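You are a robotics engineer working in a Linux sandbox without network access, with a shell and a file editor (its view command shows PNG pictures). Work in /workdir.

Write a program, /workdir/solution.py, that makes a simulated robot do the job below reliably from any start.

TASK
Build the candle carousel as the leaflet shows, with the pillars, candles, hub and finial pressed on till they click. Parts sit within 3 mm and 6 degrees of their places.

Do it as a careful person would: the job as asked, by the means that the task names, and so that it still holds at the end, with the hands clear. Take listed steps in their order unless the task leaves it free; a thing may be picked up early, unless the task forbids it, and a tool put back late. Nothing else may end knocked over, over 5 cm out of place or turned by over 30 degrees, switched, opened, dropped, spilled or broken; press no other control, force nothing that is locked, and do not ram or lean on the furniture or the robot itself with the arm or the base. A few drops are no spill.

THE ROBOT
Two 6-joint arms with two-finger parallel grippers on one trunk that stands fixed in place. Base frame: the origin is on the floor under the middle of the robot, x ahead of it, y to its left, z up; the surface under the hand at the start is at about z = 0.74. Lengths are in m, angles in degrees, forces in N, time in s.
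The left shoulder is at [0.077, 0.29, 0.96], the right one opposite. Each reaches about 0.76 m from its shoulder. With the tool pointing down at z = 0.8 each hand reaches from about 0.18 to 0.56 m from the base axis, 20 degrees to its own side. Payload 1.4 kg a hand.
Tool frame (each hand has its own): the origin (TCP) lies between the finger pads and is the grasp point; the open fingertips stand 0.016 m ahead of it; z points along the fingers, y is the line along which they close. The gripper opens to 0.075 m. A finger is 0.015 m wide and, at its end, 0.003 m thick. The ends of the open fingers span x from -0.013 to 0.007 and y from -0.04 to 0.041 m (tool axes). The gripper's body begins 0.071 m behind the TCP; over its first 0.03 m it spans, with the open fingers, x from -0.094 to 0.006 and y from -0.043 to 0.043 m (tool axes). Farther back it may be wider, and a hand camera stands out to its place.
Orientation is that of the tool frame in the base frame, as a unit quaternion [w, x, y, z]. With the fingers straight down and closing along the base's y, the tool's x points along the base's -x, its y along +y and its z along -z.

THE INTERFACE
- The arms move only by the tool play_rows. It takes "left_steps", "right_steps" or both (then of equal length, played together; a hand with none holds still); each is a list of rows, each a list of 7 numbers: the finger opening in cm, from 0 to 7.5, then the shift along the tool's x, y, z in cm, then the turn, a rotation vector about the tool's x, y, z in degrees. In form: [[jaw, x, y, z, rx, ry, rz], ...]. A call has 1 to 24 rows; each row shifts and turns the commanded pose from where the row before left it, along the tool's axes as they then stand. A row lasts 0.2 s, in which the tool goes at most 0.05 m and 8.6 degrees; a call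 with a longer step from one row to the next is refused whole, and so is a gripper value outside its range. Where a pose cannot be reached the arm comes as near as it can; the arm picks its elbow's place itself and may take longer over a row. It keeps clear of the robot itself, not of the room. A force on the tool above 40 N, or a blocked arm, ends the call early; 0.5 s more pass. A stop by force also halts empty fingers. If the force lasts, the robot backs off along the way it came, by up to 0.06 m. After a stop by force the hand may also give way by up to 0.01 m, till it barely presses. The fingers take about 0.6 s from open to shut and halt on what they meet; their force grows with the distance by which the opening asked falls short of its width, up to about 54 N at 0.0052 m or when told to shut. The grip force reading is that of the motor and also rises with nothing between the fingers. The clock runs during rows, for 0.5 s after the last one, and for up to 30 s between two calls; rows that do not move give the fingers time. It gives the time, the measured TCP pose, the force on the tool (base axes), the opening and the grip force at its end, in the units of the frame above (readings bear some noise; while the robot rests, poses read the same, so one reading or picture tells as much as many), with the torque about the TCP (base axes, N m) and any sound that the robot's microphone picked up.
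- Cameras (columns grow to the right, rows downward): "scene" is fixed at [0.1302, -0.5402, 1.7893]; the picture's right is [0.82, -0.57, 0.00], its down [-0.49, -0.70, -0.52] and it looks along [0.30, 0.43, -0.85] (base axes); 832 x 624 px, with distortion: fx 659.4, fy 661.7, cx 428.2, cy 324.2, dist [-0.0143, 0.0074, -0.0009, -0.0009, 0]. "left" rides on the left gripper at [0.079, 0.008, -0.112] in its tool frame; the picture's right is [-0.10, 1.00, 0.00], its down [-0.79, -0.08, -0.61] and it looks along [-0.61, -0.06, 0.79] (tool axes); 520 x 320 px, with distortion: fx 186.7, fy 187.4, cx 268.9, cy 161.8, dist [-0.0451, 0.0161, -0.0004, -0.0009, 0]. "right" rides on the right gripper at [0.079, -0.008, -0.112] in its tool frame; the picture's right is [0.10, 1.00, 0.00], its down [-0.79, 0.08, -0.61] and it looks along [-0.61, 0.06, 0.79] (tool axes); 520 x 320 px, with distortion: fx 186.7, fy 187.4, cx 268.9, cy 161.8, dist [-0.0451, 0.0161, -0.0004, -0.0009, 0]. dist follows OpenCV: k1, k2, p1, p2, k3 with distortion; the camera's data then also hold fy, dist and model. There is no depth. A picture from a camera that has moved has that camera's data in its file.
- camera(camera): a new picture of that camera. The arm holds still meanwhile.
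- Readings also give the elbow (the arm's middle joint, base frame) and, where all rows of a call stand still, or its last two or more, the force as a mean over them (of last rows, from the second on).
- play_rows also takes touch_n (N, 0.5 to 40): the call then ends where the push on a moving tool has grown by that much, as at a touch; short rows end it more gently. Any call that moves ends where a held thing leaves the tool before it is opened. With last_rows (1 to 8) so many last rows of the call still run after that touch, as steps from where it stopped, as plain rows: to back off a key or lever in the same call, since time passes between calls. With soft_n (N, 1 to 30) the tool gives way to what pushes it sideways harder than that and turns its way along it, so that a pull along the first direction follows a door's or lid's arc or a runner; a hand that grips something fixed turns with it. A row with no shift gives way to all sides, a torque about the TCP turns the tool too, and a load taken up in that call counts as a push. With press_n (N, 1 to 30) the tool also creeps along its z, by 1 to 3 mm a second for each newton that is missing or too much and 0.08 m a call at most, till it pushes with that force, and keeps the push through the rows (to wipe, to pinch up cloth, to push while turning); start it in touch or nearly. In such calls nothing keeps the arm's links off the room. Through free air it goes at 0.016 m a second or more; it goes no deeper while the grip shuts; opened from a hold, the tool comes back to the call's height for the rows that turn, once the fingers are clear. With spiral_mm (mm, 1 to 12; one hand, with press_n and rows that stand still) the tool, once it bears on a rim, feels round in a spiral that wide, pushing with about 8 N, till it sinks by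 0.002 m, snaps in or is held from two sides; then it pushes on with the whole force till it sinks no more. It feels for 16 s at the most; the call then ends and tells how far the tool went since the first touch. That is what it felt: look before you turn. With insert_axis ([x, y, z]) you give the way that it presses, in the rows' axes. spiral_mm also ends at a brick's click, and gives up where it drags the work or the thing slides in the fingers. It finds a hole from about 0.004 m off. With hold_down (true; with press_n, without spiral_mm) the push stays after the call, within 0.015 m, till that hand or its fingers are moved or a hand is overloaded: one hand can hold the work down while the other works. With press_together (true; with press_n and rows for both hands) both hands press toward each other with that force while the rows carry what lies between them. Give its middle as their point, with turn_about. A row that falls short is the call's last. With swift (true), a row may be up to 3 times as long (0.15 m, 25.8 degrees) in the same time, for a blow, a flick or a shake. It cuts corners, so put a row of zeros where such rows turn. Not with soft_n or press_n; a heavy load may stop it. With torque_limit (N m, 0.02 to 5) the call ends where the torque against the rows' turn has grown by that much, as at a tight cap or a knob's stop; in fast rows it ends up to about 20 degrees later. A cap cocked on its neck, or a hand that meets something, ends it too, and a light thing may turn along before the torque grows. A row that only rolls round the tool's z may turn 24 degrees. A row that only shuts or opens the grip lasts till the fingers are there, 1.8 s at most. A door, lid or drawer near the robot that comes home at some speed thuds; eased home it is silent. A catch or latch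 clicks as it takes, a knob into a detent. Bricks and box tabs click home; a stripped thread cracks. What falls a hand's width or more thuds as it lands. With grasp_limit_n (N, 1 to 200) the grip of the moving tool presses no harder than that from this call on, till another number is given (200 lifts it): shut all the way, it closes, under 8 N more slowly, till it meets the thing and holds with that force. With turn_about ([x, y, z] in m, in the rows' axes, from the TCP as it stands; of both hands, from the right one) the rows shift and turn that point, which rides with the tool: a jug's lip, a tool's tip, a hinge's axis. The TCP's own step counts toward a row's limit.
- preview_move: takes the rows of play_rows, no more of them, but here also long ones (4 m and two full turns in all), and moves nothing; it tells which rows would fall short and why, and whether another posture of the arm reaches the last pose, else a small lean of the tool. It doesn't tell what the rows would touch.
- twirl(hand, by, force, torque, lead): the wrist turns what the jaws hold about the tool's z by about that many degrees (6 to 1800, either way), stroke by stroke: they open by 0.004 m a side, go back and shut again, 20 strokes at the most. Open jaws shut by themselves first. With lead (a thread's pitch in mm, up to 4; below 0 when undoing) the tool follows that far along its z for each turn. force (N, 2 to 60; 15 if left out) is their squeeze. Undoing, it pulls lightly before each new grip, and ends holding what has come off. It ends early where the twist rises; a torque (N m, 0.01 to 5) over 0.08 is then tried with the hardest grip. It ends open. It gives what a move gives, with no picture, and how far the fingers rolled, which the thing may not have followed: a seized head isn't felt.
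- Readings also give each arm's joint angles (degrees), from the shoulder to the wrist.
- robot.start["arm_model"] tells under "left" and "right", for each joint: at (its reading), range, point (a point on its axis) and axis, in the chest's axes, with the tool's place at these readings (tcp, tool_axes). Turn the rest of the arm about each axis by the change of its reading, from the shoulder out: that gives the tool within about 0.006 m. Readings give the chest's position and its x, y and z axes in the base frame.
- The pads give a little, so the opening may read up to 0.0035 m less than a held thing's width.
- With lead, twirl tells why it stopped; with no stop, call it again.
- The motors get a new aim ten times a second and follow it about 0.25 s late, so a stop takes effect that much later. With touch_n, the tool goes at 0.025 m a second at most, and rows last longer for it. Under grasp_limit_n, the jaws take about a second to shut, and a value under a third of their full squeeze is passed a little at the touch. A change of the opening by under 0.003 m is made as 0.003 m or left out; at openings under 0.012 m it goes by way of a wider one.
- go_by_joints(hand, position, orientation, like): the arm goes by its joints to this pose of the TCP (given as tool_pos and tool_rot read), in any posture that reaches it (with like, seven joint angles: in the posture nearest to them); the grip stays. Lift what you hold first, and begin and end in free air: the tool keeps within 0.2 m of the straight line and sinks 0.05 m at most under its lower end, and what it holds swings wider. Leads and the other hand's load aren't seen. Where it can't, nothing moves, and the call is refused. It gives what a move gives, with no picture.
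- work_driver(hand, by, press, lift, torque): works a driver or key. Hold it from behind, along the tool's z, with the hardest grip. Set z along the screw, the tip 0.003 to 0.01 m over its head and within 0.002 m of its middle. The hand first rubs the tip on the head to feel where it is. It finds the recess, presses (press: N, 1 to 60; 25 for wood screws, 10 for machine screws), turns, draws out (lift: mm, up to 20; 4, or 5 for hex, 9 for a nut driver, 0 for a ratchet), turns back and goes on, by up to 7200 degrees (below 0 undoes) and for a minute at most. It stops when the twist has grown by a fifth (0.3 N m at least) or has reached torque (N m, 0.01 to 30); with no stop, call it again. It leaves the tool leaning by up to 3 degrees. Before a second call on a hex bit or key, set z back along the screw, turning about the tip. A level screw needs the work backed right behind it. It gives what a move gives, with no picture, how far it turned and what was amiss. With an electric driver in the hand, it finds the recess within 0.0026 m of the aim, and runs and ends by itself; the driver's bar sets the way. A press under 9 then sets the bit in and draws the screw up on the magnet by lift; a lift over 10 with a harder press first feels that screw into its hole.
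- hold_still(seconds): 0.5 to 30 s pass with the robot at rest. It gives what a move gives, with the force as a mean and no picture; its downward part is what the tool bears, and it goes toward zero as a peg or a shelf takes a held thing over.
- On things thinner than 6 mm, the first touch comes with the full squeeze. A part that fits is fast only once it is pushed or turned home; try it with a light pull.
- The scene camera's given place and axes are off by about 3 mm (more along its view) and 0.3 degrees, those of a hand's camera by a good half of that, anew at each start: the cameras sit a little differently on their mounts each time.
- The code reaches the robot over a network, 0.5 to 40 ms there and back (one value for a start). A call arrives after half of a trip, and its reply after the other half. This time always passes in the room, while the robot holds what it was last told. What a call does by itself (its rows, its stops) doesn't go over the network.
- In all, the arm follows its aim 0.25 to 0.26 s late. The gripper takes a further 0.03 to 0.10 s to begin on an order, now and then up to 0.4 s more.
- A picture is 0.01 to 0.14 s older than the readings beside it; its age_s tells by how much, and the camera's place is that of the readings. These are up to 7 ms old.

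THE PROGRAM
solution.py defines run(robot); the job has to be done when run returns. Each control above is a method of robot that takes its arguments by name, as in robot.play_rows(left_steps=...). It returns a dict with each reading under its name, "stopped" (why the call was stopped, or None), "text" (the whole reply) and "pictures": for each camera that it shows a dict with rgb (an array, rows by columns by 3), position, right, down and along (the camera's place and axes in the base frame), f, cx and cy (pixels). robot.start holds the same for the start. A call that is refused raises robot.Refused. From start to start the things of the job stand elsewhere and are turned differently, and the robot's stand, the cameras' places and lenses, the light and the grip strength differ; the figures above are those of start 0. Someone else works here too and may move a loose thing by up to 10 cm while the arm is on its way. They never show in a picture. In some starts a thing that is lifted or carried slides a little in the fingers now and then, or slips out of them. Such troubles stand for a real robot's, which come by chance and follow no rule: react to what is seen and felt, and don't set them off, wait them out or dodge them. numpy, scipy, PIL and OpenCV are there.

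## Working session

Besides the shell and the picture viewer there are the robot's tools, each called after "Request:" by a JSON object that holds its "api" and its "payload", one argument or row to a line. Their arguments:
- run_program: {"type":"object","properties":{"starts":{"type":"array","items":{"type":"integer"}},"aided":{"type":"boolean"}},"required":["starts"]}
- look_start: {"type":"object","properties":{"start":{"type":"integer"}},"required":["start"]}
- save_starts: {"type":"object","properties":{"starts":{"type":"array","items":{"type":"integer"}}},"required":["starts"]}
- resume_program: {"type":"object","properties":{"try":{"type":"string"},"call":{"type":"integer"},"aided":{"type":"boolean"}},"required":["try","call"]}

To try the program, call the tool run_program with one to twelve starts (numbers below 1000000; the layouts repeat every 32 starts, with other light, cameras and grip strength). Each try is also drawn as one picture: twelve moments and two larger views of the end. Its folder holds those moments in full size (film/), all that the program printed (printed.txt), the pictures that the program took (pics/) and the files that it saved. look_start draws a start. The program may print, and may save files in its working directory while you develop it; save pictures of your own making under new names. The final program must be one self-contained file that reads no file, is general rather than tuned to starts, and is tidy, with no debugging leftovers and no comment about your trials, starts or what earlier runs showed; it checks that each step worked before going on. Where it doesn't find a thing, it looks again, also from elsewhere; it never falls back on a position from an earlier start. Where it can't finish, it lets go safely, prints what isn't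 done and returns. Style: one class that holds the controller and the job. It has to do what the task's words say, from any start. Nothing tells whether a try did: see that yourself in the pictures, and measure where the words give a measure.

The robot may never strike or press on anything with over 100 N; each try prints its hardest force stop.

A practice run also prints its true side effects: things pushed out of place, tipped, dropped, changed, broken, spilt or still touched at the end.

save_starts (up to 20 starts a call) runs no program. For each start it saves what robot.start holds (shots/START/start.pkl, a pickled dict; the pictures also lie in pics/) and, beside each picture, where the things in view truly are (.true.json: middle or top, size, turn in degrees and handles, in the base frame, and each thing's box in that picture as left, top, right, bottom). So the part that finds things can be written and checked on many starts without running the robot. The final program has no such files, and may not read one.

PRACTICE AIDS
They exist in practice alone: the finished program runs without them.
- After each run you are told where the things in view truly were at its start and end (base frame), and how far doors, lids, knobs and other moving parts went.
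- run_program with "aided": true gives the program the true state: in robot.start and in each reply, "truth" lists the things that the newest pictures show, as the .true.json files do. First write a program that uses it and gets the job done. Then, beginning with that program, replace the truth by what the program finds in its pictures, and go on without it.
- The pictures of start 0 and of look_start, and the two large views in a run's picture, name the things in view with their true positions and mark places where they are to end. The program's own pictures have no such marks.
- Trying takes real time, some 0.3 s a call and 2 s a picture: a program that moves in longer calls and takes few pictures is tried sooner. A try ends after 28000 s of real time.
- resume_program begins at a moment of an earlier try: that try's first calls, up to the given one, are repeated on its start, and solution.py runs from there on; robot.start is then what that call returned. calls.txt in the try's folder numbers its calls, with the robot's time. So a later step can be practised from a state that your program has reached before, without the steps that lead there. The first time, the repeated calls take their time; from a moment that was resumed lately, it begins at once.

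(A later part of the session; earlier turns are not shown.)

```bash
cd /workdir && cat src/h_plan.py src/e_body.py
```

```text
    # ------------------------------------------------------------ choosing grips and places

    def rate(self, arm, tools, jaw, solids, place=None, own=(), ease=0):
        """The cost of each tool pose (for a part at some place), come to from above or behind; infinite if impossible.

        `ease` narrows the margins, for a pose that was rated before and has only changed a little.
        """
        least_slack, least_room = (2 - 2 * ease) * DEG, (0.5 - 1.5 * ease) * MM
        rise, fussiness = (HOVER, 0) if place is None else (self.rise(place), (place.depth > 0) + place.clicks)
        costs, flat = np.full(tools.shape[:-2], np.inf), tools.reshape(-1, 4, 4)
        lowest = (flat[:, 2, :3] @ HAND_BALLS[:, :3].T + flat[:, 2, 3:] - HAND_BALLS[:, 3]).min(1)
        chosen = np.flatnonzero((lowest > TABLE_Z) & (joints_for(arm, flat)[1] > -4 * DEG))
        if len(chosen):
            both = np.stack([flat[chosen], backed(flat[chosen]), raised(flat[chosen], rise)])
            slack = joints_for(arm, reading_for(arm, both))[1].min(0)
            chosen, both, slack = chosen[slack > least_slack], both[:, slack > least_slack], slack[slack > least_slack]
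        if len(chosen):
            q, balls = joints_for(arm, both)[0], hand_balls(jaw)
            centres, radii = body_balls(arm, q[0], balls)
            room, roofed = clearance(centres, radii, solids + list(own)), np.zeros(len(chosen))
            for postures in q[1:]:
                clear = room > least_room
                room[clear] = np.minimum(room[clear], clearance(*body_balls(arm, postures[clear], balls), solids))
            for back in (10 * MM, 22 * MM):
                clear = room > least_room
                room[clear] = np.minimum(room[clear], clearance(centres[clear] - back * both[0, clear, None, :3, 2], radii,
                                                                solids + list(own)))
            roofed[room > least_room] = clearance(centres[room > least_room] + 0.11 * Z, radii, solids) < 0
            wrist = np.abs(q[0, :, 4] - math.pi / 2) / (70 * DEG)
            cost = 2 * np.exp(-slack / (6 * DEG)) + 3 * np.exp(-room / (3 * MM)) + 2 * wrist ** 4 + 2 * roofed
            cost += fussiness * np.maximum(softness(arm, q[0]) / MM - 6, 0) / 3.5
            costs.reshape(-1)[chosen] = np.where(room > least_room, cost, np.inf)
        return costs

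    def variety(self, costs):
        """Chance costs that grow with each setback, so that what has failed is not just done again."""
        return min(self.setbacks, 4) * self.rng.uniform(-0.3, 1.5, costs.shape)

    def rise(self, place):
        """From how far above a part comes down to a place."""
        return HOVER + place.depth + ROD_OVER_PEGS * (place in self.seats["yoke"])

    def station(self, part, place, penalty=0.0, turn=0.0, wanted=None, besides=()):
        """Rate the wanted grips (by arm) on a part at a place, with the rotor turned so far."""
        holds = np.array([grip.hold for grip in GRIPS[part.kind]])
        wanted = np.ones((len(self.arms), len(holds)), bool) if wanted is None else wanted
        wanted = wanted & [place.host is None or not grip.askew for grip in GRIPS[part.kind]]
        T, solids = self.turning(turn) @ place.T, self.solids(part, turn) + list(besides)
        tools = (T @ spin(KEYED.get(part.kind, ALL_ROUND)))[:, None] @ holds
        costs = np.full((len(self.arms), *tools.shape[:2]), np.inf)
        for arm, cost, chosen in zip(self.arms, costs, wanted):
            cost[:, chosen] = self.rate(arm, tools[:, chosen], JAWS[part.kind], solids, place, [(part.shape, T)])
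        return Station(place, turn, penalty, costs.min(1), tools[costs.argmin(1), np.arange(len(holds))])

    def spot(self, part):
        """The place at which a part is now."""
        return Place(part.parent, part.local)

    def vacant(self, kind):
        return [seat for seat in self.seats.get(kind, []) if all(thing.seat is not seat for thing in self.things)]

    def goals(self, kind):
        """The seats that may be filled next, with penalties and the turns of the rotor that come first."""
        seats = self.vacant(kind)
        if not any(thing.kind == POKED.get(kind) for thing in self.rotor()):
            furthest = max(seat.T[0, 3] for seat in seats)
            return [(seat, 30 * (furthest - seat.T[0, 3]) * (kind not in POKED), 0.0) for seat in seats]
        goals = []
        for yaw in ALL_ROUND if kind != "finial" else ALL_ROUND[:4] - 15 * DEG:
            turn, seat = min(((wrap(yaw - yaw_of(seat.at)), seat) for seat in seats), key=lambda pair: abs(pair[0]))
            pokes = math.ceil(abs(turn) / POKE - 0.01)
            goals.append((seat, 1.2 * pokes, turn * (pokes > 0)))
        return goals

    def stops(self, part, count):
        """Places, with penalties, where a part can be set down to be gripped anew."""
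        sockets = [Place(holder, at, SOCKET_DEPTHS[part.kind]) for name, at in SOCKETS.get(part.kind, [])
                   for holder in self.things if holder.kind == name]
        stops = [(place, REGRIP + 1) for place in sockets
                 if self.gaps(part, raised(place.T, place.depth + 5 * MM)).min() > 2 * MM]
        rng, edge = np.random.default_rng(0), self.table[0, 0]
        for x, y, yaw in rng.uniform((edge + 0.03, -0.45, -math.pi), (0.62, 0.55, math.pi), (12 * count, 3)):
            *angles, penalty = STANDS[part.kind][rng.integers(len(STANDS[part.kind]))]
            T = pose((x, y, 0), about(Z, yaw)) @ resting(part.kind, *angles)
            if (len(stops) < count and apply(T, part.shape.edge_points)[:, 0].min() > edge + 0.02
                    and self.gaps(part, T).min() > 20 * MM):
                stops.append((Place(None, T), REGRIP + penalty))
        return stops

    def drops(self, load, count):
        """Places close above the table, with penalties, where a load can be let go however it sits in the hand."""
        balls, places = hand_balls(JAWS[load.kind]), []
        for x, y, *angles in self.rng.uniform((self.table[0, 0] + 0.1, -0.4, -2, -0.3), (0.58, 0.5, 2, 1.1), (count, 4)):
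            tool = pose((x, y, 0), hand_axes(*angles))
            underside = apply(tool @ load.local, load.shape.edge_points)[:, 2].min()
            lowest = min(underside, (apply(tool, balls[:, :3])[:, 2] - balls[:, 3]).min() - 3 * MM)
            T = raised(tool @ load.local, TABLE_Z - lowest)
            if self.gaps(load, T).min() > 30 * MM:
                places.append((Place(None, T), 200 * (underside - lowest)))
        return places

    def cheapest(self, part, start, stations, remaining):
        """The best move of a part to one of the stations, given what remains to be done from each."""
        best, (extra, after) = Move(), grip_table(part.kind)
        for station, rest in zip(stations, remaining):
            costs = start.costs + extra + station.costs[:, after] + rest + self.variety(start.costs)
            a, k = np.unravel_index(costs.argmin(), costs.shape)
            best = min(best, Move(costs[a, k], part, self.arms[a], GRIPS[part.kind][k], inv(part.T) @ start.tools[a, k],
                                  station.place, station.turn))
        return best

    def plan(self, part, count):
        """The first move of the cheapest way to seat a part, by way of at most two of so many stops."""
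        start, (extra, after) = self.station(part, self.spot(part)), grip_table(part.kind)
        if np.isinf(start.costs).all():
            return Move()
        wanted = np.array([np.isin(np.arange(len(after)), after if count else after[np.isfinite(costs)])
                           for costs in start.costs])
        goals = [self.station(part, *goal, wanted) for goal in self.goals(part.kind)]
        stops, onward = [self.station(part, *stop) for stop in self.stops(part, count)] if count else [], []
        seating = np.min([goal.costs[:, after] + goal.penalty for goal in goals], 0)
        for _ in range(2):
            onward = [(stop.costs + extra + seating).min() + stop.penalty for stop in stops]
            seating = np.min([seating] + [stop.costs[:, after] + cost for stop, cost in zip(stops, onward)], 0)
        return self.cheapest(part, start, goals + stops, [goal.penalty for goal in goals] + onward)

    def choose(self, parts):
        """The next move for one of some like parts; stops are only thought of when the direct ways are poor."""
        move = Move()
        for count, enough in ((0, 2.5), (40, 6.5), (200, 20)):
            for part in parts:
                if move.cost > enough * (1 + (count == 40 and part is not parts[0])):
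                    move = min(move, self.plan(part, count))
        return move

    def destination(self, arm, wish):
        """The place, and the tool's pose there, for the load as it is held: the one wished for, its like or a stop."""
        part, solids = arm.load, self.solids(arm.load)
        spins = spin(KEYED.get(part.kind, np.arange(72) * 5 * DEG)) @ inv(part.local)
        square = part.kind != "vane" or abs(part.local[1, 1]) > math.cos(10 * DEG)
        likes = self.vacant(part.kind) if wish in self.seats[part.kind] else [wish] * (wish is not None)
        for places in (lambda: [(like, 3 * (like is not wish)) for like in likes], lambda: self.stops(part, 40),
                       lambda: self.stops(part, 200), lambda: self.drops(part, 200)):
            best = Move()
            for place, penalty in places():
                if square or place.host is None:
                    costs = self.rate(arm, place.T @ spins, JAWS[part.kind], solids, place, ease=1) + penalty
                    best = min(best, Move(costs.min(), hold=place.T @ spins[costs.argmin()], place=place))
            if best.cost < np.inf:
                return best.place, best.hold
        raise Trouble(f"there is no place for the {part.kind}")

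    def clearing(self):
        """A carry or drag that takes a part away from where the finished carousel would keep the hands from it."""
        base = self.first("base")
        outline = [(OUTLINE, base.T)]
        for part in self.loose():
            if part.kind in ("vane", "finial") and np.linalg.norm(part.T[:3, 3] - base.T[:3, 3]) < 0.3:
                extra, here = grip_table(part.kind)[0], self.spot(part)
                start, later = self.station(part, here), self.station(part, here, besides=outline)
                if np.isinf(start.costs).all() and (move := self.plan_drag(part)).part:
                    return move
                if (later.costs + extra).min() > (start.costs + extra).min() + 2:
                    stops = [self.station(part, *stop, besides=outline) for stop in self.stops(part, 60)]
                    move = self.cheapest(part, start, stops, [stop.penalty + (stop.costs + extra).min() for stop in stops])
                    if move.part:
                        return move
        return None

    def stroke(self, waypoints):
        """The cost, arm and tool pose with which a shut gripper's tip best follows these (point, solids) pairs."""
        options = []
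        for arm in self.arms:
            costs, tools = 1 + TOUCHES[:, 2, 2], [pose(point - TOUCH_POINTS, TOUCHES) for point, _ in waypoints]
            for poses, (_, solids) in zip(tools, waypoints):
                able = np.isfinite(costs)
                costs[able] += self.rate(arm, poses[able], 0, solids) / len(waypoints)
            costs += self.variety(costs)
            options.append(Move(costs.min(), arm=arm, hold=tools[0][costs.argmin()]))
        return min(options)

    def poke_point(self, thing, angle):
        """Where the fingertip is at this angle from a built-in tree or vane."""
        (radius, height, _, _), seat = POKES[thing.kind], thing.seat
        return apply(seat.host.T, polar(radius, math.atan2(seat.at[1, 3], seat.at[0, 3]) + angle, height))

    def plan_poke(self, kind, turn):
        """The best way to turn the rotor so far by pushing one of its trees or vanes along."""
        lead, best = math.copysign(POKES[kind][2], turn), Move()
        for thing in self.rotor():
            if thing.kind == kind:
                best = min(best, replace(self.stroke([(self.poke_point(thing, angle - lead), self.solids(turn=angle))
                                                      for angle in np.linspace(0, turn + 0.3 * lead, 4)]), part=thing))
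        return best

    def handles(self, part):
        """Points on top of a lying part at which a fingertip can press on it."""
        above = apply(part.T, HANDLES.get(part.kind, [part.shape.centre])) + 0.3 * Z
        return [point - cast([(part.shape, part.T)], point, -Z[None])[0][0] * Z for point in above]

    def plan_drag(self, part):
        """The best way to slide a part under a fingertip to where the arms get at it more easily."""
        def awkwardness(shift):
            middle = apply(part.T, part.shape.centre) + shift
            return min(abs(np.linalg.norm((middle - arm.foot)[:2]) - 0.42) for arm in self.arms)

        solids, best, room = self.solids(part), Move(), min(self.gaps(part, part.T).min() - 1 * MM, 6 * MM)
        shifts = [polar(length, angle) for length in (0.04, 0.08, 0.12) for angle in ALL_ROUND]
        shifts = [shift for shift in shifts if awkwardness(shift) < awkwardness(0) - 0.02
                  and all(self.gaps(part, pose(share * shift) @ part.T).min() > room for share in (0.25, 0.5, 0.75, 1))]
        for shift in sorted(shifts, key=awkwardness)[:8]:
            for point in self.handles(part):
                move = self.stroke([(point + share * shift + 2 * MM * Z, solids) for share in (0, 0.5, 1)])
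                best = min(best, replace(move, cost=move.cost + 30 * awkwardness(shift), part=part,
                                         hold=inv(part.T) @ move.hold, place=Place(None, pose(shift) @ part.T)))
        return best
from d2_detect import *
# ---------------------------------------------------------------- the robot's body and its clearance

# Sections of a finger in mm: z, the range of x, and how far its faces lie outside the jaw's gap.
FINGER = np.array([(16, -6.3, 3.8, 0, 3.3), (-5, -22.4, 3, 0, 7.3), (-53.5, -76, 7.8, 4.9, 21), (-72, -90, 8, 5, 23)])
TRUNK = make_shape([cone for y in (-300, 300) for cone in lathe([(866, 55), (990, 55)], DARK, (60, y))],
                   [box(-100, 166, -430, 430, 700, 866, DARK)], 100)
FAR = 0.04      # a clearance that counts as free


def finger_shape(sign):
    rings = [[(x0, sign * inner, z), (x1, sign * inner, z), (x1, sign * outer, z), (x0, sign * outer, z)]
             for z, x0, x1, inner, outer in FINGER]
    return make_shape([], [(np.array(b + a), DARK) for a, b in zip(rings, rings[1:])], 2)


def finger_balls():
    """Balls (x, y, z, radius) that fill the finger on the +y side of a shut gripper."""
    balls = []
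    for z in (14.3, 10, 5, -1, -8, -17, -28, -42, -60):
        x0, x1, inner, outer = (np.interp(-z, -FINGER[:, 0], column) for column in FINGER.T[1:])
        radius = (outer - inner) / 2
        count = round((x1 - x0) / (2 * radius + 3)) + 1
        balls += [(x, inner + radius, z, radius) for x in np.linspace(x0 + radius, x1 - radius, count)]
    return np.array(balls) * MM


FINGER_SHAPES = [finger_shape(1), finger_shape(-1)]
PALM_SHAPE = make_shape([], [box(-94, 6, -43, 43, -100, -64, DARK)], 4)
FINGER_BALLS = finger_balls()
HAND_BALLS = np.array([(x, y, -83, 20) for x in (-82, -57, -32, -8) for y in (-32, 0, 32)]
                      + [(-44, 0, z, 36) for z in (-115, -145, -175)]
                      + [(x, 0, -122, 14) for x in (0, 20, 40, 60)] + [(85, 0, -120, 27)]) * MM


def hand_balls(opening):
    finger = FINGER_BALLS + [0, opening / 2, 0, 0]
    return np.vstack([finger, finger * [1, -1, 1, 1], HAND_BALLS])


def load_balls(load):
    """Balls on the edges of a held thing, in tool axes."""
    points = outline_points(load.shape, X)[0]
    points = points[np.unique((points / (7 * MM)).round(), axis=0, return_index=True)[1]]
    return np.c_[apply(load.local, points), np.full(len(points), 2 * MM)]


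def body_balls(arm, q, balls):
    """Centres (posture by ball) and radii of the balls that ride on the tool and of those on the links."""
    points, axes, T = linkage(arm, q)
    shoulder, elbow, knuckle, centre = (points[:, k] for k in (1, 2, 3, 4))
    links = [(elbow + share * (shoulder - elbow), 55) for share in (0, 0.3)]
    links += [(knuckle + share * (elbow - knuckle), 50) for share in (0, 0.25, 0.5, 0.75)]
    motor = -0.055 * SIDE[arm.name] * axes[:, 4]
    links += [(centre + motor, 42), ((centre + knuckle) / 2 + motor, 42)]
    riding = balls[:, :3] @ T[:, :3, :3].transpose(0, 2, 1) + T[:, None, :3, 3]
    return (np.concatenate([riding, np.stack([p for p, _ in links], 1)], 1),
            np.r_[balls[:, 3], [r * MM for _, r in links]])


def distance(shape, points):
    """How far points in its own frame lie outside a shape (an underestimate near sharp corners)."""
    best = np.full(len(points), np.inf)
    radial = {}
    for x, y, z0, z1, r0, r1, material in shape.cones:
        if material != HOLE:
            if (x, y) not in radial:
                radial[x, y] = np.hypot(points[:, 0] - x, points[:, 1] - y)
            level = np.clip(points[:, 2], z0, z1)
            out, over = radial[x, y] - r0 - (r1 - r0) * (level - z0) / (z1 - z0), np.abs(points[:, 2] - level)
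            best = np.minimum(best, np.where(over > 0, np.hypot(np.maximum(out, 0), over), np.maximum(out, level - z1)))
    for planes in shape.planes[shape.hull_material != HOLE]:
        best = np.minimum(best, (points @ planes[:, :3].T + planes[:, 3]).max(1))
    return best


def clearance(centres, radii, solids):
    """For each posture, the least gap (up to FAR) between its balls and the table or the (shape, pose) pairs."""
    gaps = np.minimum(centres[..., 2] - TABLE_Z - radii, FAR)
    flat, radii = centres.reshape(-1, 3), np.broadcast_to(radii, gaps.shape).ravel()
    gaps, xs = gaps.ravel(), np.ascontiguousarray(flat.T)
    for shape, T in solids:
        outline = apply(T, shape.edge_points)
        low, high = outline.min(0) - FAR, outline.max(0) + FAR
        near = np.flatnonzero((xs[2] - radii < high[2]) & (np.abs(2 * xs[1] - low[1] - high[1])
                                                          < high[1] - low[1] + 2 * radii))
        near = near[np.abs(2 * xs[0, near] - low[0] - high[0]) < high[0] - low[0] + 2 * radii[near]]
        if len(near):
            gaps[near] = np.minimum(gaps[near], distance(shape, apply(inv(T), flat[near])) - radii[near])
    return gaps.reshape(centres.shape[:2]).min(1)


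PARKED = np.array([-55, -5, 75, 65, 90, 0]) * DEG
BULK = np.array([(0, 0, -10, 50), (-45, 0, -65, 75), (-44, 0, -150, 45), (85, 0, -120, 35)]) * MM


def stride_for(room):
    return np.clip(0.008 + 0.9 * room, 0.01, 0.042)


def posture_path(arm, corners):
    """Postures along straight lines in joint space, and a length in which the tool's turn counts too."""
    q = np.vstack([corners[0]] + [np.linspace(a, b, math.ceil(np.abs((b - a) * LEVERS).sum() / 0.025) + 2)[1:]
                                  for a, b in zip(corners, corners[1:])])
    T = linkage(arm, q)[2]
    turns = np.linalg.norm(np.diff(T[:, :3, :3], axis=0), axis=(1, 2)) / math.sqrt(2)
    steps = np.maximum(np.linalg.norm(np.diff(T[:, :3, 3], axis=0), axis=1), 0.3 * turns)
    return q, np.r_[0, np.cumsum(np.maximum(steps, 0.2 * np.abs(np.diff(q, axis=0)).max(1)) + 1e-6)]


LEVERS = np.array([0.5, 0.4, 0.35, 0.2, 0.15, 0.1])


def via_postures(arm, start, goal, rng):
    """Batches of ever more roundabout choices of postures to pass between two poses."""
    def within_reach(*tools):
        q, slack = joints_for(arm, np.array(tools))
        return [list(q)] if slack.min() > 3 * DEG else []

    def lifted(T, height, back):
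        return raised(T, height) @ pose(-back * Z)

    plans = [[]]
    for top in (0, 0.87, 0.95, 1.02):
        for back in (0, 0.06):
            plans += within_reach(*(lifted(T, max(0.03, top - T[2, 3] - back), back) for T in (start, goal)))
    yield plans
    ends = joints_for(arm, np.array([start, goal]))[0]
    for _ in range(8):
        plans = []
        for _ in range(40):
            aside = [pose(polar(*rng.uniform(0, (0.14 * rng.integers(2), 6.3, 0.02)))) @ T for T in (start, goal)]
            out, back = (sum(within_reach(T) + within_reach(lifted(T, *rng.uniform(0, (0.2, 0.1)))), []) for T in aside)
            middle = ends[0] + rng.random(6) * (ends[1] - ends[0]) + rng.normal(0, 12 * DEG, 6)
            middle[1:3] += rng.random() * (PARKED[1:3] - middle[1:3])
            middle = np.clip(middle, JOINT_RANGE[:, 0] + 8 * DEG, JOINT_RANGE[:, 1] - 8 * DEG)
            plans.append(out + [middle] * rng.integers(2) + back[::-1])
        yield plans
```

```bash
cd /workdir && cat src/g_find.py src/e2_grips.py
```

```text
    # ------------------------------------------------------------ finding things

    def note(self, *a): pass

    def measure_table(self, view):
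        """Widen the table's known bounds to where the picture shows its top."""
        grid = np.stack(np.meshgrid(np.arange(0.1, 1.1, 0.005), np.arange(-0.8, 0.95, 0.005), TABLE_Z, indexing="ij"), -1)[:, :, 0]
        pixels = project(view, grid)
        green = (sample(SHARES[colour_codes(view), TABLE], pixels) > 0.95) & in_picture(view, pixels)
        inner = grid[green & (green.sum(0) > 20) & (green.sum(1) > 20)[:, None]][:, :2]
        self.table = np.array([np.vstack([self.table[:1], inner]).min(0), np.vstack([self.table[1:], inner]).max(0)])

    def perches(self, kind):
        """Whether things of this kind may lie on top of others."""
        return kind in PERCHING or kind in self.fallen

    def suppose(self, thing, T, holder=None):
        """Take a loose thing to be about there: in a holder, on the bare table, or perched on something."""
        if holder is not None:
            return self.assume(thing, T, holder, spread(0.5, 2, 0.3, 5), TIPS.get(thing.kind, np.zeros(3)))
        if self.perches(thing.kind) and self.gaps(thing, T).min() < 6 * MM:
            return self.assume(thing, T, None, spread(6, 8, 5))
        self.assume(thing, T, None, spread(6, 0, 0, 8) if thing.kind in FLAT and tilt_of(T) < DEG else spread(6, 1.5, 0.5, 8))

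    def gaps(self, thing, T):
        """How far points of a thing in this pose are from the other things."""
        points = apply(T, surface(thing.kind)[0])
        return np.min([np.ones(len(points))] + [
            distance(other.shape, apply(inv(other.T), points)) for other in self.things if other is not thing
            and np.linalg.norm(other.T[:3, 3] - T[:3, 3]) < 2 * (other.shape.radius + thing.shape.radius)], 0)

    def topples(self, thing, T):
        """Whether nothing would keep a thing in this pose."""
        points = apply(T, surface(thing.kind)[0])
        borne = points[(points[:, 2] < TABLE_Z + 8 * MM) | (self.gaps(thing, T) < 8 * MM)] - apply(T, thing.shape.centre)
        return not len(borne) or (borne @ about(Z, ALL_ROUND)[:, 0].T).max(0).min() < -10 * MM

    def sight(self, canvas, T, holder, size):
        """Fit the probe to the picture from this pose on, and tell how well a patch of that size bears it out."""
        probe = self.probe
        self.suppose(probe, T, holder)
        share, count = agreement(self.fit([canvas.view], [probe], [probe], (4, 3, 2, 1.5))[0])
        (gain,), (seen,), (area,), hits = *colour_fit(canvas, probe.kind, probe.T[None]), share * count
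        self.tried.append((probe.kind, share, count, gain / area, gain/max(seen,size,1), area, holder is not None, probe.T))
        if count < 12 or gain < (0.05 * seen if holder else max(0.25 * seen, 0.2 * area)):
            return Sighting()
        share += 0.6 * max(gain / max(area, size) - 0.45, 0)
        if holder is None:
            share *= (1 - 2 * (self.gaps(probe, probe.T) < -2.5 * MM).mean()) * (1 - 0.3 * self.topples(probe, probe.T))
        return Sighting(max(share, 0) ** 2 * gain, share, probe.T, holder, size, hits)

    def best_sighting(self, canvas, poses, holder, size):
        """The best that can be made of some guessed poses."""
        kind, best, tried = self.probe.kind, Sighting(), []
        gains, seen, areas = colour_fit(canvas, kind, np.array(poses))
        for k in np.argsort(-gains):
            if best.share > 1.05 and kind not in self.fallen or len(tried) >= 10 or gains[k] < max((0.05 if holder else 0.2) * areas[k], 0.7 * gains.max()):
                break
            if not any(alike(kind, poses[k], other) for other in tried):
                best = max(best, self.sight(canvas, poses[k], holder, size))
                tried += [poses[k], self.probe.T]
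        turns = TURNS.get(kind, ()) if best.share > 0.3 else ()
        return max([best] + [self.sight(canvas, best.T @ spin(turn * DEG), holder, size) for turn in turns])

    def sightings(self, canvas, kind):
        """Things of one kind that a picture shows, in holders and lying about, as long as more turn up."""
        self.probe.kind, self.probe.shape, fresh = kind, SHAPES[kind], True
        sockets = [([holder.T @ at], holder, 0) for name, at in SOCKETS.get(kind, []) for holder in self.things
                   if holder.kind == name]
        sockets += [([seat.T], seat.host, 0) for seat in self.vacant(kind) if seat in self.served]
        rests = RESTS[kind] + FALLS.get(kind, []) * (kind in self.fallen)
        while fresh:
            fresh, patches = False, ((guesses(canvas, kind, rests, self.perches(kind), blob, self.rng), None, len(blob))
                                     for blob in blobs(canvas, kind))
            for batches in (sockets, patches):
                least = 0.7 if kind in PERCHING else 0.6
                for sighting in sorted((self.best_sighting(canvas, *batch) for batch in batches), key=lambda s: -s.share):
                    if sighting.share > least and self.sight(canvas, sighting.T, sighting.holder, sighting.size).share > least:
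                        fresh = batches is patches
                        paint(canvas, [self.probe])
                        yield sighting

    def check_built(self, view):
        """Notice when a picture shows that the rotor has spun or that a built-in part has left its seat."""
        built = [thing for thing in self.built() if thing.parent is thing.seat.host]
        if not built or not shows(view, self.first("base"), 0.4):
            return
        share, count = agreement([o for o in view.cache["found"] if o.thing in built and o.thing.kind in POKES])
        if count > 40 and share < 0.3:
            self.find_spin(view, self.first("turntable"), math.pi, 0.25 * count)
            self.align(view)
        for thing in built:
            share, count = agreement(view.cache["found"], thing)
            if count > 25 and share < 0.2 and len(self.riders(thing)) == 1:
                others = [other for other in self.things if other is not thing] + self.robot_parts
                (gain,), _, (area,) = colour_fit(make_canvas(view, others, self.table), thing.kind, thing.T[None])
                self.note("GONE?", thing.kind, "%.2f/%d %.2f" % (share, count, gain / area), thing.T[:3, 3] / MM)
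                if gain < -0.3 * area:
                    self.lose(thing)

    def review(self, view, suspect=None):
        """Search a picture for what is missing, and for loose things that are suspect or do not show where they should."""
        self.measure_table(view)
        self.check_built(view)
        if self.first("leaflet") in self.things:
            beneath = inv(self.first("leaflet").T)
            self.things = [thing for thing in self.things if thing.kind == "leaflet" or thing not in self.loose()
                           or apply(beneath, thing.T[:3, 3])[0] < 0.02 or abs(apply(beneath, thing.T[:3, 3])[1]) > 0.23]
        shares = {o.thing: agreement([o]) for o in view.cache.get("found", ())}
        doubted = {thing: share for thing, (share, count) in shares.items()
                   if thing in self.loose() and count >= 12 and (share < 0.6 or thing is suspect)}
        if not doubted and len(self.things) == len(self.kit):
            return
        self.things = [thing for thing in self.things if thing not in doubted]
        canvas = make_canvas(view, self.things + self.robot_parts, self.table)
        for kind in KIT:
            unsure = []
            for thing in (thing for thing in doubted if thing.kind == kind):
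                (gain,), (seen,), (area,) = colour_fit(canvas, kind, thing.T[None])
                self.note("DOUBT", kind, "%.2f/%d" % shares[thing], "%.2f %.2f" % (gain / area, seen / area), thing.T[:3, 3] / MM)
                if seen < 0.3 * area and gain > -0.15 * area:
                    self.things.append(thing)
                    paint(canvas, [thing])
                elif gain > -0.15 * area:
                    unsure.append(thing)
            missing = [thing for thing in self.kit if thing.kind == kind and thing not in self.things + unsure]
            sightings = self.sightings(canvas, kind)
            while missing + unsure and (sighting := next(sightings, None)):
                middle = apply(sighting.T, SHAPES[kind].centre)
                near = [one for one in unsure if np.linalg.norm(apply(one.T, one.shape.centre) - middle) < 30 * MM]
                for thing in (near or missing or sorted(unsure, key=doubted.get) * bool(sighting.share > 0.9))[:1]:
                    self.note("SIGHT", kind, "%.2f" % sighting.share, "was %.2f" % doubted[thing] if thing in doubted else "new", sighting.T[:3, 3] / MM, bool(sighting.holder), gap(thing.T, sighting.T)[:3] / MM if thing in doubted else "")
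                    if thing in missing or sighting.share > doubted[thing] + 0.3 or not alike(kind, sighting.T, thing.T):
                        self.suppose(thing, nearest_turn(sighting.T, thing.T, SYMMETRY.get(kind)), sighting.holder)
                        self.learn(*self.fit([view], [thing], [thing], (2, 1.5))[1])
                    thing.seat = next((seat for seat in self.vacant(kind) if seat.host is sighting.holder
                                       and np.linalg.norm(gap(seat.T, thing.T)[:3]) < seat.depth - 3 * MM), None)
                    self.things.append(thing)
                    (missing if thing in missing else unsure).remove(thing)
            self.things += unsure
            paint(canvas, unsure)

    def loose(self):
        """The known things that are neither built in nor held."""
        return [thing for thing in self.things if thing.seat is None and all(thing is not arm.load for arm in self.arms)]

    def vantage(self, arm, point, distance, floor=0.0, along=Z):
        """A clear pose, with the hand above some height, from which the arm's camera sees a point, best along a line."""
        count, camera = 1500, arm.camera.local
        tools = pose(np.zeros(3), hand_axes(self.rng.uniform(-math.pi, math.pi, count), self.rng.uniform(-0.4, 1.1, count)))
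        aims = tools[:, :3, :3] @ camera[:3, :3] @ unit(np.array([0, -0.35, 1]))
        lengths = distance * self.rng.uniform(0.8, 1.5, count)
        tools[:, :3, 3] = point - lengths[:, None] * aims - tools[:, :3, :3] @ camera[:3, 3]
        q, slack = joints_for(arm, tools)
        costs = 5 * lengths - 2 * np.abs(aims @ along) + 0.5 * np.abs(q - arm.joints) @ LEVERS
        balls, solids = hand_balls(max(arm.jaw, arm.opening)), self.solids()
        screens = [(thing.shape, thing.T) for thing in self.things + self.robot_parts
                   if thing.parent is not arm.hand]
        for k in np.argsort(costs):
            if (slack[k] > 8 * DEG and apply(tools[k], balls[:, :3])[:, 2].min() > floor
                    and self.room(arm, q[k:k + 1], balls, solids)[0] > 25 * MM
                    and cast(screens, point - lengths[k] * aims[k], aims[k:k + 1])[0][0] > 0.8 * lengths[k]):
                return tools[k]
        raise Trouble(f"the {arm.name} camera cannot see there")

    def survey(self):
        """Find the kit with the fixed camera, then with the hands' cameras, which also sets the arms right."""
        self.review(self.picture())
        for arm in self.arms:
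            self.park(arm)
        self.review(self.look())
        for arm in self.arms:
            for x, y in SURVEY:
                self.travel(arm, self.vantage(arm, np.array([self.table[0, 0] + x, -SIDE[arm.name] * y, TABLE_Z]), 0.36, 0.97))
                self.review(self.look(arm))
            self.park(arm)
        for kind in KIT:
            if kind in ("leaflet", "base") or kind in SEATS:
                self.search(kind, 6 if kind != "base" else 20)

    def search(self, kind, views):
        """Look for the missing things of a kind near where they were last, and from elsewhere."""
        for count in range(views):
            missing = [thing for thing in self.kit if thing.kind == kind and thing not in self.things]
            if not missing:
                return
            point = np.r_[self.rng.uniform(self.table[0] + 0.05, np.minimum(self.table[1], 0.8) - 0.08), TABLE_Z]
            if missing[0].T[2, 3] > 0 and count % 3 != 2 and count < 9:
                point[:2] = missing[0].T[:2, 3] + self.rng.normal(0, 0.015 * count, 2)
            arm = self.arms[int(point[1] < self.rng.uniform(-0.1, 0.15))]
            self.note("SEARCH", kind, point / MM, arm.name)
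            try:
                self.engage(arm, WIDE)
                self.travel(arm, self.vantage(arm, point, 0.25, 0.86 if kind in PERCHING else 0.97))
                self.review(self.look(arm))
            except Trouble:
                self.review(self.look())
        self.setbacks += 2
from e_body import *
# ---------------------------------------------------------------- ways to hold the parts, and their places

PITCHES = np.arange(-130, 131, 10) * DEG
JAW_PLAY, PAD_GIVE = 14 * MM, 1.3 * MM
FINGERTIP = np.array([-1, 0, 16]) * MM
HOVER = 40 * MM
ROD_TOP, ROD_OVER_PEGS, YOKE_TOP = 197 * MM * Z, 45 * MM, 157 * MM
KEYED = {kind: SYMMETRY[kind] for kind in ("vane", "yoke")}     # the other parts fit however they are spun


@dataclass(eq=False)
class Grip:
    """The tool's pose in the part's frame, the point between the pads, the part's width there, and a penalty.

    Jaws that shut a little askew on a square bar roll it, so that the grip becomes another. More askew they
    hold it by its edges, which only serves to move it about on the table.
    """
    hold: np.ndarray
    point: np.ndarray
    width: float
    cost: float
    askew: bool = False
    becomes: "Grip" = None


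def grips_at(point, width, depth, cost=0.0, heading=0.0, roll=0.0):
    """Grips at all pitches on a point (mm) that lies `depth` ahead of the TCP."""
    point = np.array(point) * MM
    holds = pose(point, about(X, roll) @ hand_axes(heading, PITCHES)) @ pose((2 * MM, 0, -depth * MM))
    return [Grip(hold, point, width * MM, cost, roll != 0) for hold in holds]


def vane_grips():
    grips = []
    for heading in (0, math.pi):
        for x, depth, cost in ((8, 9, 0), (8, 12, 0.3), (21, 9, 0.3), (21, 12, 0.6), (34, 13, 1.5)):
            square = grips_at((x, 0, 5.4), 9.8, depth, cost, heading)[6:21]
            grips += square
            for side in (-1, 1) if depth > 9 else ():
                rolling = grips_at((x, 0, 5.4), 9.8, depth, cost + 0.8, heading, side * 15 * DEG)[6:21]
                grips += [replace(grip, becomes=other) for grip, other in zip(rolling, square)]
                grips += grips_at((x, 0, 5.4), 13.8, depth, cost + 0.8, heading, side * 30 * DEG)[6:21]
    return grips


def yoke_grips():
    grips = [grip for heading in ALL_ROUND[:8] for grip in grips_at((0, 0, 19), 27.4, 9, 0, heading)]
    grips += [grip for turn in (-90, 90) for grip in grips_at((0, 45, 7), 29.6, 11, 0.8, turn * DEG)]
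    return grips + [grip for heading in ALL_ROUND for grip in grips_at((0, 73, 6), 28, 12, 3, heading)[7:20]]


GRIPS = {
    "turntable": grips_at((0, 0, 100), 14.2, 3) + grips_at((0, 0, 123), 16.2, 3, 0.1) + grips_at((0, 0, 165), 7.4, 3, 0.6),
    "tree": grips_at((0, 0, 24), 24, 7) + grips_at((0, 0, 37), 22, 7, 0.3) + grips_at((0, 0, 22), 24, 11.5, 0.6),
    "pillar": grips_at((0, 0, 85), 15.8, 3) + grips_at((0, 0, 110), 16.5, 3, 0.3) + grips_at((0, 0, 78), 16.4, 12, 1),
    "candle": grips_at((0, 0, 45), 13.8, 3) + grips_at((0, 0, 57), 13.8, 6, 0.3) + grips_at((0, 0, 45), 13.8, 13, 1),
    "yoke": yoke_grips(),
    "hub": grips_at((0, 0, 20), 56, 7),
    "vane": vane_grips(),
    "finial": grips_at((0, 0, 21), 18.6, 7) + grips_at((0, 0, 21), 18.6, 10.5, 0.2) + grips_at((0, 0, 20), 18.6, 13, 0.8),
}
JAWS = {kind: min(max(grip.width for grip in grips if not grip.askew) + JAW_PLAY, 0.075) for kind, grips in GRIPS.items()}


@functools.cache
def grip_table(kind):
    """For each grip on a kind of part: its penalty, and the index of the grip that it becomes."""
    index = {grip: k for k, grip in enumerate(GRIPS[kind])}
    return np.array([grip.cost for grip in index]), np.array([index[grip.becomes or grip] for grip in index])


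def backed(tools, distance=HOVER):
    return tools @ pose(-distance * Z)


@dataclass(eq=False)
class Place:
    """A pose for a part on a host (or on the table), reached `depth` below its first touch and with some force."""
    host: Frame
    at: np.ndarray
    depth: float = 0
    force: float = 1

    @property
    def clicks(self):
        return self.force > 6

    @property
    def forces(self):
        """With which a part is pressed here, one after the other."""
        return self.force + 4 * np.arange(4 if self.clicks else int(self.force > 0))

    @property
    def T(self):
        return self.at if self.host is None else self.host.T @ self.at

    def height(self, part):
        return (inv(self.T) @ part.T)[2, 3]


def spots(places, z):
    return [pose(np.array([*place, z]) * MM) for place in places]


# In the leaflet's order: what bears each kind of part, where, how deep it goes in, and how hard it is pushed.
SEATS = {"turntable": ("base", spots([(0, 0)], 4.3), 20 * MM, 2),
         "tree": ("turntable", list(spin(THIRDS) @ spots(TREE_SPOTS[:1], 24.2)), 8.3 * MM, 1),
         "pillar": ("base", spots(PILLAR_SPOTS, 6.6), 8.8 * MM, 13),
         "candle": ("base", spots(CUP_SPOTS, 19), 12 * MM, 16),
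         "yoke": ("base", spots([(0, 0)], 147.3), 9.8 * MM, 0),
         "hub": ("turntable", spots([(0, 0)], 186.5), 11.8 * MM, 15),
         "vane": ("hub", list(spin(SIXTHS) @ spots([(18.9, 0)], 29.2)), 12 * MM, 2.5),
         "finial": ("hub", spots([(0, 0)], 29.2), 11.5 * MM, 14)}
SUNK, PROUD = 4.5 * MM, 2.2 * MM     # how deep a part is surely in its hole, and how high surely not home
POKED = {"tree": "tree", "vane": "vane", "finial": "vane"}     # by what the rotor is turned for each kind of part
# In the host's frame: the radius and height at which a fingertip pokes, and its lead at the start and at the touch.
POKES = {"tree": (38 * MM, 37 * MM, 55 * DEG, 28 * DEG), "vane": (50 * MM, 27 * MM, 28 * DEG, 11 * DEG)}
HANDLES = {"vane": np.array([(68, 0, 5), (95, 0, 5)]) * MM, "yoke": np.array([polar(55, a + 90 * DEG) for a in THIRDS]) * MM}
OUTLINE = make_shape(lathe([(0, 115), (92, 106), (92, 88), (172, 88), (172, 28), (214, 28), (214, 130), (240, 130)], DARK), [], 20)
SOCKET_DEPTHS = {"pillar": 8.5 * MM, "tree": 8.6 * MM, "candle": 13 * MM, "turntable": 23 * MM, "vane": 12 * MM}
# Roll and pitch in which a part can be set down on the table, with a penalty.
STANDS = {"turntable": [(0, 25, 3)], "tree": [(0, 97.5, 1)], "pillar": [(0, 90, 3)], "candle": [(0, 0, 1), (0, 90, 3)],
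          "yoke": [(0, 0, 0)], "hub": [(0, 0, 0)], "vane": [(-30, 8, 0)], "finial": [(0, 0, 1), (0, 85, 1)]}

TIPS = {"vane": -12 * MM * Z}
SEARCH = [polar(1.1 * MM * math.sqrt(k), 2.4 * k) for k in (0, 0, *range(2, 18))]
IN_HAND = np.array([1 * MM, 0.4 * MM, 1 * MM, 1 * DEG, 2.5 * DEG, 1 * DEG])
SLIDE = np.array([9 * MM, 0, 9 * MM, 0, 20 * DEG, 0])
GUIDED = spread(0.2, 0.1, 0.1, 3)      # the turntable's play under the yoke
FIRM = spread(0.2, 0.15, 0.1, 0.3)
PLAY = {"base": spread(0.7, 0, 0, 0.4), "turntable": spread(0.2, 1.5, 0.1, 3), "tree": spread(0.3, 1.5, 0.1, 1),
        "yoke": spread(0.5, 0.3, 0.3, 0.4), "vane": spread(0.3, 1.5, 0.2, 2), "candle": spread(0.2, 0.5, 0.1, 1),
        "finial": spread(0.2, 1, 0.1, 1)} | dict.fromkeys(("tray", "rack", "block"), spread(2, 0, 0, 1.5))

# Tool axes in which a shut gripper may touch things, and the lowest point of its tips in each.
TOUCHES = (hand_axes(ALL_ROUND[:, None, None], PITCHES[13:21, None]) @ about(Z, np.arange(-2, 3) * 45 * DEG)).reshape(-1, 3, 3)
TIP_BALLS = TOUCHES @ hand_balls(0)[hand_balls(0)[:, 2] > 14 * MM, :3].T
TOUCH_POINTS = TIP_BALLS[np.arange(len(TOUCHES)), :, TIP_BALLS[:, 2].argmin(1)] - 2 * MM * Z
```

```bash
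cd /workdir && cat src/a2_kinematics.py dev.py; cat lg.sh
```

```text
from a_geometry import *
# ---------------------------------------------------------------- arm kinematics

SIDE = {"left": -1, "right": 1}
SHOULDER = np.array([0.0201, 0, 0.0409])                    # from the first joint
UPPER_ARM, FOREARM, WRIST_LINK = 0.264, np.array([0.245, 0, 0.06]), 0.0741
WRIST_TO_TCP = np.array([0.0441, 0, 0.1663])                # tool axes
FLANGE_TO_TOOL = np.array([[0, 0, 1], [0, 1, 0], [-1, 0, 0.0]])
JOINT_RANGE = np.array([(-110, 110), (-30, 118), (2, 175), (-88, 88), (2, 178), (-118, 118)]) * DEG


def linkage(arm, q):
    """Points and axes of the six joints, and the tool's pose, for an array of joint angles."""
    side, q = SIDE[arm.name], np.moveaxis(q, -1, 0)
    turret = about(Z, side * q[0])
    upper = turret @ about(Y, q[1])
    fore = upper @ about(Y, q[2] - math.pi / 2)
    link = fore @ about(Y, q[3])
    wrist = link @ about(Z, -side * (q[4] - math.pi / 2))
    tool = wrist @ about(X, side * q[5]) @ FLANGE_TO_TOOL
    shoulder = arm.foot + turret @ SHOULDER
    elbow = shoulder + UPPER_ARM * upper[..., 2]
    knuckle = elbow + fore @ FOREARM
    centre = knuckle + WRIST_LINK * link[..., 0]
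    points = np.stack([arm.foot + 0 * centre, shoulder, elbow, knuckle, centre, centre], -2)
    axes = np.stack([side * turret[..., 2], *[turret[..., 1]] * 3, -side * link[..., 2], side * wrist[..., 0]], -2)
    return points, axes, pose(centre + tool @ WRIST_TO_TCP, tool)


def joints_for(arm, T):
    """Joint angles for an array of tool poses, and how far (rad) they stay from limits and full stretch."""
    side = SIDE[arm.name]
    centre = T[..., :3, 3] - T[..., :3, :3] @ WRIST_TO_TCP - arm.foot
    heading = np.arctan2(centre[..., 1], centre[..., 0])
    M = about(Z, -heading) @ T[..., :3, :3] @ FLANGE_TO_TOOL.T
    pitch, swivel = np.arctan2(-M[..., 2, 0], M[..., 0, 0]), np.arcsin(np.clip(M[..., 1, 0], -1, 1))
    roll = np.arctan2(-M[..., 1, 2], M[..., 1, 1])
    out = np.hypot(centre[..., 0], centre[..., 1]) - SHOULDER[0] - WRIST_LINK * np.cos(pitch)
    up = centre[..., 2] - SHOULDER[2] + WRIST_LINK * np.sin(pitch)
    length, kink = np.linalg.norm(FOREARM), math.atan2(FOREARM[2], FOREARM[0])
    cosine = (out ** 2 + up ** 2 - UPPER_ARM ** 2 - length ** 2) / (2 * UPPER_ARM * length)
    bend = np.arccos(np.clip(cosine, -1, 1))
    q2 = np.arctan2(out, up) - np.arctan2(length * np.sin(bend), UPPER_ARM + length * np.cos(bend))
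    q3 = bend + kink
    q = np.stack([side * heading, q2, q3, pitch - q2 - q3 + math.pi / 2, math.pi / 2 - side * swivel, side * roll], -1)
    room = np.minimum(q - JOINT_RANGE[:, 0], JOINT_RANGE[:, 1] - q).min(-1)
    return q, np.minimum(room, np.where(cosine < 1, 0.5 * (bend - 12 * DEG), -cosine))


# The readings miss joint offsets, sag under the arm's weight, offsets of tool and foot, and a passing slack.
LINK_MASSES = ((2, 0.65), (3, 0.6), (4, 0.35), (5, 0.7))     # the joint at which each lies, kg
SAG = np.array([0, 0, 0.5, 1.0]) * DEG                      # per N m, joints 2 to 5
SLACK = np.r_[[0.7 * MM] * 3, [0.25 * DEG] * 3]
ARM_SPREAD = np.r_[np.array([1, 1, 1, 2.5, 2.5, 2.5]) * DEG, np.array([0.15, 0.2, 1, 1.5]) * DEG,
                   [1.5 * MM] * 3, [0.5 * DEG] * 3, [5 * MM] * 3, [0.4 * DEG] * 3, SLACK]


def error_basis(arm, q):
    """How each of the errors above nudges the tool at these joint angles."""
    points, axes, T = linkage(arm, q)
    tcp, R = T[..., :3, 3], T[..., :3, :3]
    jacobian = np.concatenate([np.cross(axes, tcp[..., None, :] - points), axes], -1).swapaxes(-1, -2)
    centres = np.concatenate([points[..., :5, :], (tcp - R @ [0.044, 0, 0.1])[..., None, :]], -2)
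    torque = sum((np.cross(centres[..., at, None, :] - points, -9.81 * mass * Z) * axes).sum(-1) * (np.arange(6) < at)
                 for at, mass in LINK_MASSES)
    tool, foot, same = (np.tile(np.eye(6), q.shape[:-1] + (1, 1)) for _ in range(3))
    tool[..., :3, :3] = tool[..., 3:, 3:] = R
    foot[..., :3, 3:] = -skew(tcp - arm.foot)
    return np.concatenate([jacobian, (jacobian * torque[..., None, :])[..., 1:5], tool, foot, same], -1)


def reading_for(arm, T):
    """What the arm reads when its tool truly has the poses T."""
    reading = T
    for _ in range(2):
        reading = nudged(T, -error_basis(arm, joints_for(arm, reading)[0]) @ arm.hand.error)
    return reading


GIVE = np.array([0.75, 0.75, 0.75, 6.3, 6.3, 6.3]) * DEG     # of the soft joints, per N m


def straining(arm, tool, point, force):
    """The commands under which the soft arm, its tool truly at this pose, bears straight down at a point."""
    points, axes, _ = linkage(arm, joints_for(arm, tool)[0])
    torques = np.multiply.outer(force, np.cross(point - points, axes)[:, 2])
    return linkage(arm, joints_for(arm, reading_for(arm, tool))[0] + torques * GIVE)[2]


def softness(arm, q):
    """How far the command has to lead the tool for each newton that it bears down with."""
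    points, axes, T = linkage(arm, q)
    return np.cross(T[..., None, :3, 3] - points, axes)[..., 2] ** 2 @ GIVE


def tool_pose(reply, name):
    return pose(reply[name + "_tool_pos"], Rotation.from_quat(np.roll(reply[name + "_tool_rot"], -1)).as_matrix())
"""development helpers: logging subclass, overlays"""
import sys,os,time,pickle; sys.path.insert(0,'/workdir')
from job import *
np.set_printoptions(precision=1,suppress=True,linewidth=190)
def draw(view,things,scale=2,crop=None,only=None,col=(0,255,255)):
    im=cv2.resize(np.clip(view.image[...,::-1],0,255).astype(np.uint8),None,fx=scale,fy=scale,interpolation=cv2.INTER_CUBIC)
    eye=view.T[:3,3]; solids=[(t.shape,t.T) for t in things]
    for t,(sh,T) in zip(things,solids):
        if only is not None and t not in only: continue
        p,_=outline_points(sh,apply(inv(T),eye)); p=apply(T,p)
        uv=project(view,p); ok=in_picture(view,uv)
        if not ok.any(): continue
        p=p[ok];uv=uv[ok]
        dep=cast(solids,eye,unit(p-eye))[0]
        for u in uv[dep>np.linalg.norm(p-eye,axis=1)-1e-3]:
            x,y=np.round((u+0.5)*scale-0.5).astype(int); im[y:y+1+(scale>4),x:x+1+(scale>4)]=col
    if crop is not None:
        x,y,w=crop; pad=int(w*scale)+2
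        im=cv2.copyMakeBorder(im,pad,pad,pad,pad,0); x0=int((np.clip(x,0,view.image.shape[1])-w/2)*scale)+pad;y0=int((np.clip(y,0,view.image.shape[0])-w/2)*scale)+pad
        im=im[y0:y0+int(w*scale),x0:x0+int(w*scale)]
    return im
def tile(ims,cols,out='/workdir/v/m.png'):
    h=max(i.shape[0] for i in ims);w=max(i.shape[1] for i in ims);rows=(len(ims)+cols-1)//cols
    M=np.zeros((rows*h,cols*w,3),np.uint8)
    for k,i in enumerate(ims): M[k//cols*h:k//cols*h+i.shape[0],k%cols*w:k%cols*w+i.shape[1]]=i
    cv2.imwrite(out,M)
def extra(r):
    std=('t:','left_','right_','chest','left joints','right joints')
    return ' | '.join(l for l in r['text'].split('\n') if l and not l.startswith(std) and (not l.startswith('stops so') or r['stopped']))
def mm(d): return np.r_[d[:3]/MM,d[3:]/DEG]
class Counted:
    def __init__(s,r): s.r=r; s.calls=0; s.start=r.start; s.Refused=r.Refused; s.spent=0
    def __getattr__(s,n):
        f=getattr(s.r,n)
        def g(*a,**k):
            s.calls+=1; t=time.time()
            try:
                s.last=f(*a,**k); return s.last
            finally: s.spent+=time.time()-t
        return g
class _P(pickle.Pickler):
    def persistent_id(s,o):
        if isinstance(o,Shape):
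            for k,v in _shapes().items():
                if v is o: return k
class _U(pickle.Unpickler):
    def persistent_load(s,k): return _shapes()[k]
def _shapes(): return {**SHAPES,'f0':FINGER_SHAPES[0],'f1':FINGER_SHAPES[1],'palm':PALM_SHAPE}
class Halt(Exception): pass
MAXTROUBLE,MAXREAL,STOPAT=12,3300,()
class Dev(Carousel):
    def checkpoint(s,name):
        d={k:v for k,v in s.__dict__.items() if k not in('robot','f','last','survey','tried')}; d['tried']=[]; d['calls']=s.robot.calls
        _P(open(f'{name}.ck','wb')).dump(d); s.p('CHECKPOINT',name,'call',s.robot.calls,'real %.0f robot %.0f'%(time.time()-s.t0,s.robot.spent))
    @classmethod
    def restore(c,robot,path):
        s=c.__new__(c); s.__dict__.update(_U(open(path,'rb')).load()); s.robot=Counted(robot); s.robot.calls=s.calls; s.troubles=0; s.__dict__.setdefault('setbacks',0)
        if 'pressings' not in s.__dict__:
            s.pressings={t:(.1 if t.kind=='pillar' else 1.5) for t in s.kit if t.seat}
            for k,(h,ps,dp,f) in SEATS.items():
                for p,at in zip(s.seats[k],ps): p.at,p.depth,p.force=at,dp,f; p.__dict__.pop('clicks',None)
        s.__dict__.setdefault('snaps',s.__dict__.get('clicks',0)); s.__dict__.setdefault('pops',0); s.__dict__.setdefault('served',set()); s.__dict__.setdefault('patience',15)
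        for a in s.arms: a.force=np.zeros(3)
        for k,(h,ps,dp,f) in SEATS.items():
            for p,at in zip(s.seats[k],ps): p.at,p.depth,p.force=at,dp,f
        s.f=open('log.txt','w'); s.t0=time.time(); os.makedirs('looks',exist_ok=True)
        seen=set()
        def walk(o):
            if id(o) in seen: return
            seen.add(id(o))
            if isinstance(o,Frame) and len(o.rows): o.error=s.state[o.rows[0]:o.rows[-1]+1]
            if isinstance(o,(list,tuple,set)): [walk(x) for x in o]
            elif isinstance(o,dict): [walk(x) for x in list(o.values())+list(o)]
            elif hasattr(o,'__dataclass_fields__') and not isinstance(o,Shape): [walk(x) for x in vars(o).values()]
        walk([v for k,v in s.__dict__.items() if k not in('robot','f')])
        if int(os.path.basename(os.path.dirname(path))[:3])<27:
            for a in s.arms:
                for j in ((0,5) if a.name=='left' else (4,)):
                    k=a.hand.rows[j]; s.state[k]*=-1; s.covariance[k]*=-1; s.covariance[:,k]*=-1
                a.hand.basis=error_basis(a,a.joints)
        return s
    verbose=True
    def __init__(s,robot):
        s.f=open('log.txt','w'); s.n=0; s.t0=time.time(); s.t=0; os.makedirs('looks',exist_ok=True)
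        super().__init__(Counted(robot))
    def note(s,*a):
        if a[0]=='STEP':
            s.f.write('\n'); s.checkpoint('c%d'%s.robot.calls); s.tried=[]
        s.p('  ',*a)
        s.troubles=getattr(s,'troubles',0)+(a[0] in('TROUBLE','REPRESS'))
        if s.troubles>MAXTROUBLE or time.time()-s.t0>MAXREAL or a[0]=='STEP' and a[1] in STOPAT or os.path.exists('/workdir/STOP'): raise Halt(a)
    def p(s,*a): print(f'[{s.t:.0f}]',*a,file=s.f,flush=True)
    def play(s,arm,targets,**o):
        try: r=super().play(arm,targets,**o)
        except Trouble:
            r=s.robot.last; s.p('HELD UP',r['stopped'],extra(r),arm.hand.T[:3,3]/MM,r[arm.name+'_ft_force']); raise
        s.t=r['t']; s.last=r
        pickle.dump((arm.name,arm.foot,arm.command,arm.hand.anchor,arm.hand.T,r[arm.name+'_ft_force'],r[arm.name+'_ft_torque'],r['t'],bool(o)),open('plays.pkl','ab'))
        if s.verbose or extra(r): s.p(' play',arm.name[0],len(targets),o or '','at',arm.hand.T[:3,3]/MM,'w',round(arm.opening/MM,1),extra(r))
        return r
    def picture(s,arm=None):
        v=super().picture(arm); s.n+=1; v.cache['n']=s.n; return v
    def snap(s,v,tag=''):
        th=s.things+s.robot_parts
        pickle.dump(dict(image=np.clip(v.image,0,255).astype(np.uint8),K=v.K,dist=v.dist,T=v.T,tag=tag,things=[(t.kind,t.T) for t in th],hands=[a.hand.T for a in s.arms]),open(f'looks/{v.cache["n"]:03d}.pkl','wb'))
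    def align(s,v):
        arm=next((a for a in s.arms if a.camera is v.camera),None); before=arm.hand.T if arm else s.scene.T; t=time.time()
        super().align(v); f=v.cache['found']
        s.p('LOOK',v.cache['n'],arm.name if arm else 'scene','moved',mm(gap(before,arm.hand.T if arm else s.scene.T)),'%.2fs'%(time.time()-t),' '.join('%s %.2f/%d'%(o.thing.kind[:4],*agreement([o])) for o in f if len(o.points)>15 and (agreement([o])[0]<.55 or arm and o.thing is arm.load)))
        s.snap(v); return v
def load_look(path):
    d=pickle.load(open(path,'rb')); v=View(d['image'].astype(np.float32),d['K'],d['dist'],Frame(d['T'])); th=[];k=0
    for kind,T in d['things']:
        sh=FINGER_SHAPES[k%2] if kind=='finger' else PALM_SHAPE if kind=='palm' else SHAPES[kind]; k+=kind=='finger'
        th.append(Frame(T,None,kind,sh))
    return v,th,d
#!/bin/bash
# lg.sh RUN[.START] pattern [from] [count] [width]
r=${1%%.*}; s='*'; [[ $1 == *.* ]] && s=${1##*.}
f=$(ls -d /workdir/runs/$(printf %03d $r)_start$s | head -1)/log.txt
grep -n -E "$2" $f | sed 's/  */ /g; s/\[ /[/g' | tail -n +${3:-1} | head -${4:-60} | cut -c1-${5:-170}
```

```bash
cd /workdir && ./lg.sh 043.9 'MOVE|TROUBLE|DRAG|POKE|SIGHT|RELEASED|thud|GONE' 1 200 190 | tail -42
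```

```text
ls: cannot access '/workdir/runs/035_start9': No such file or directory
grep: /log.txt: No such file or directory
```

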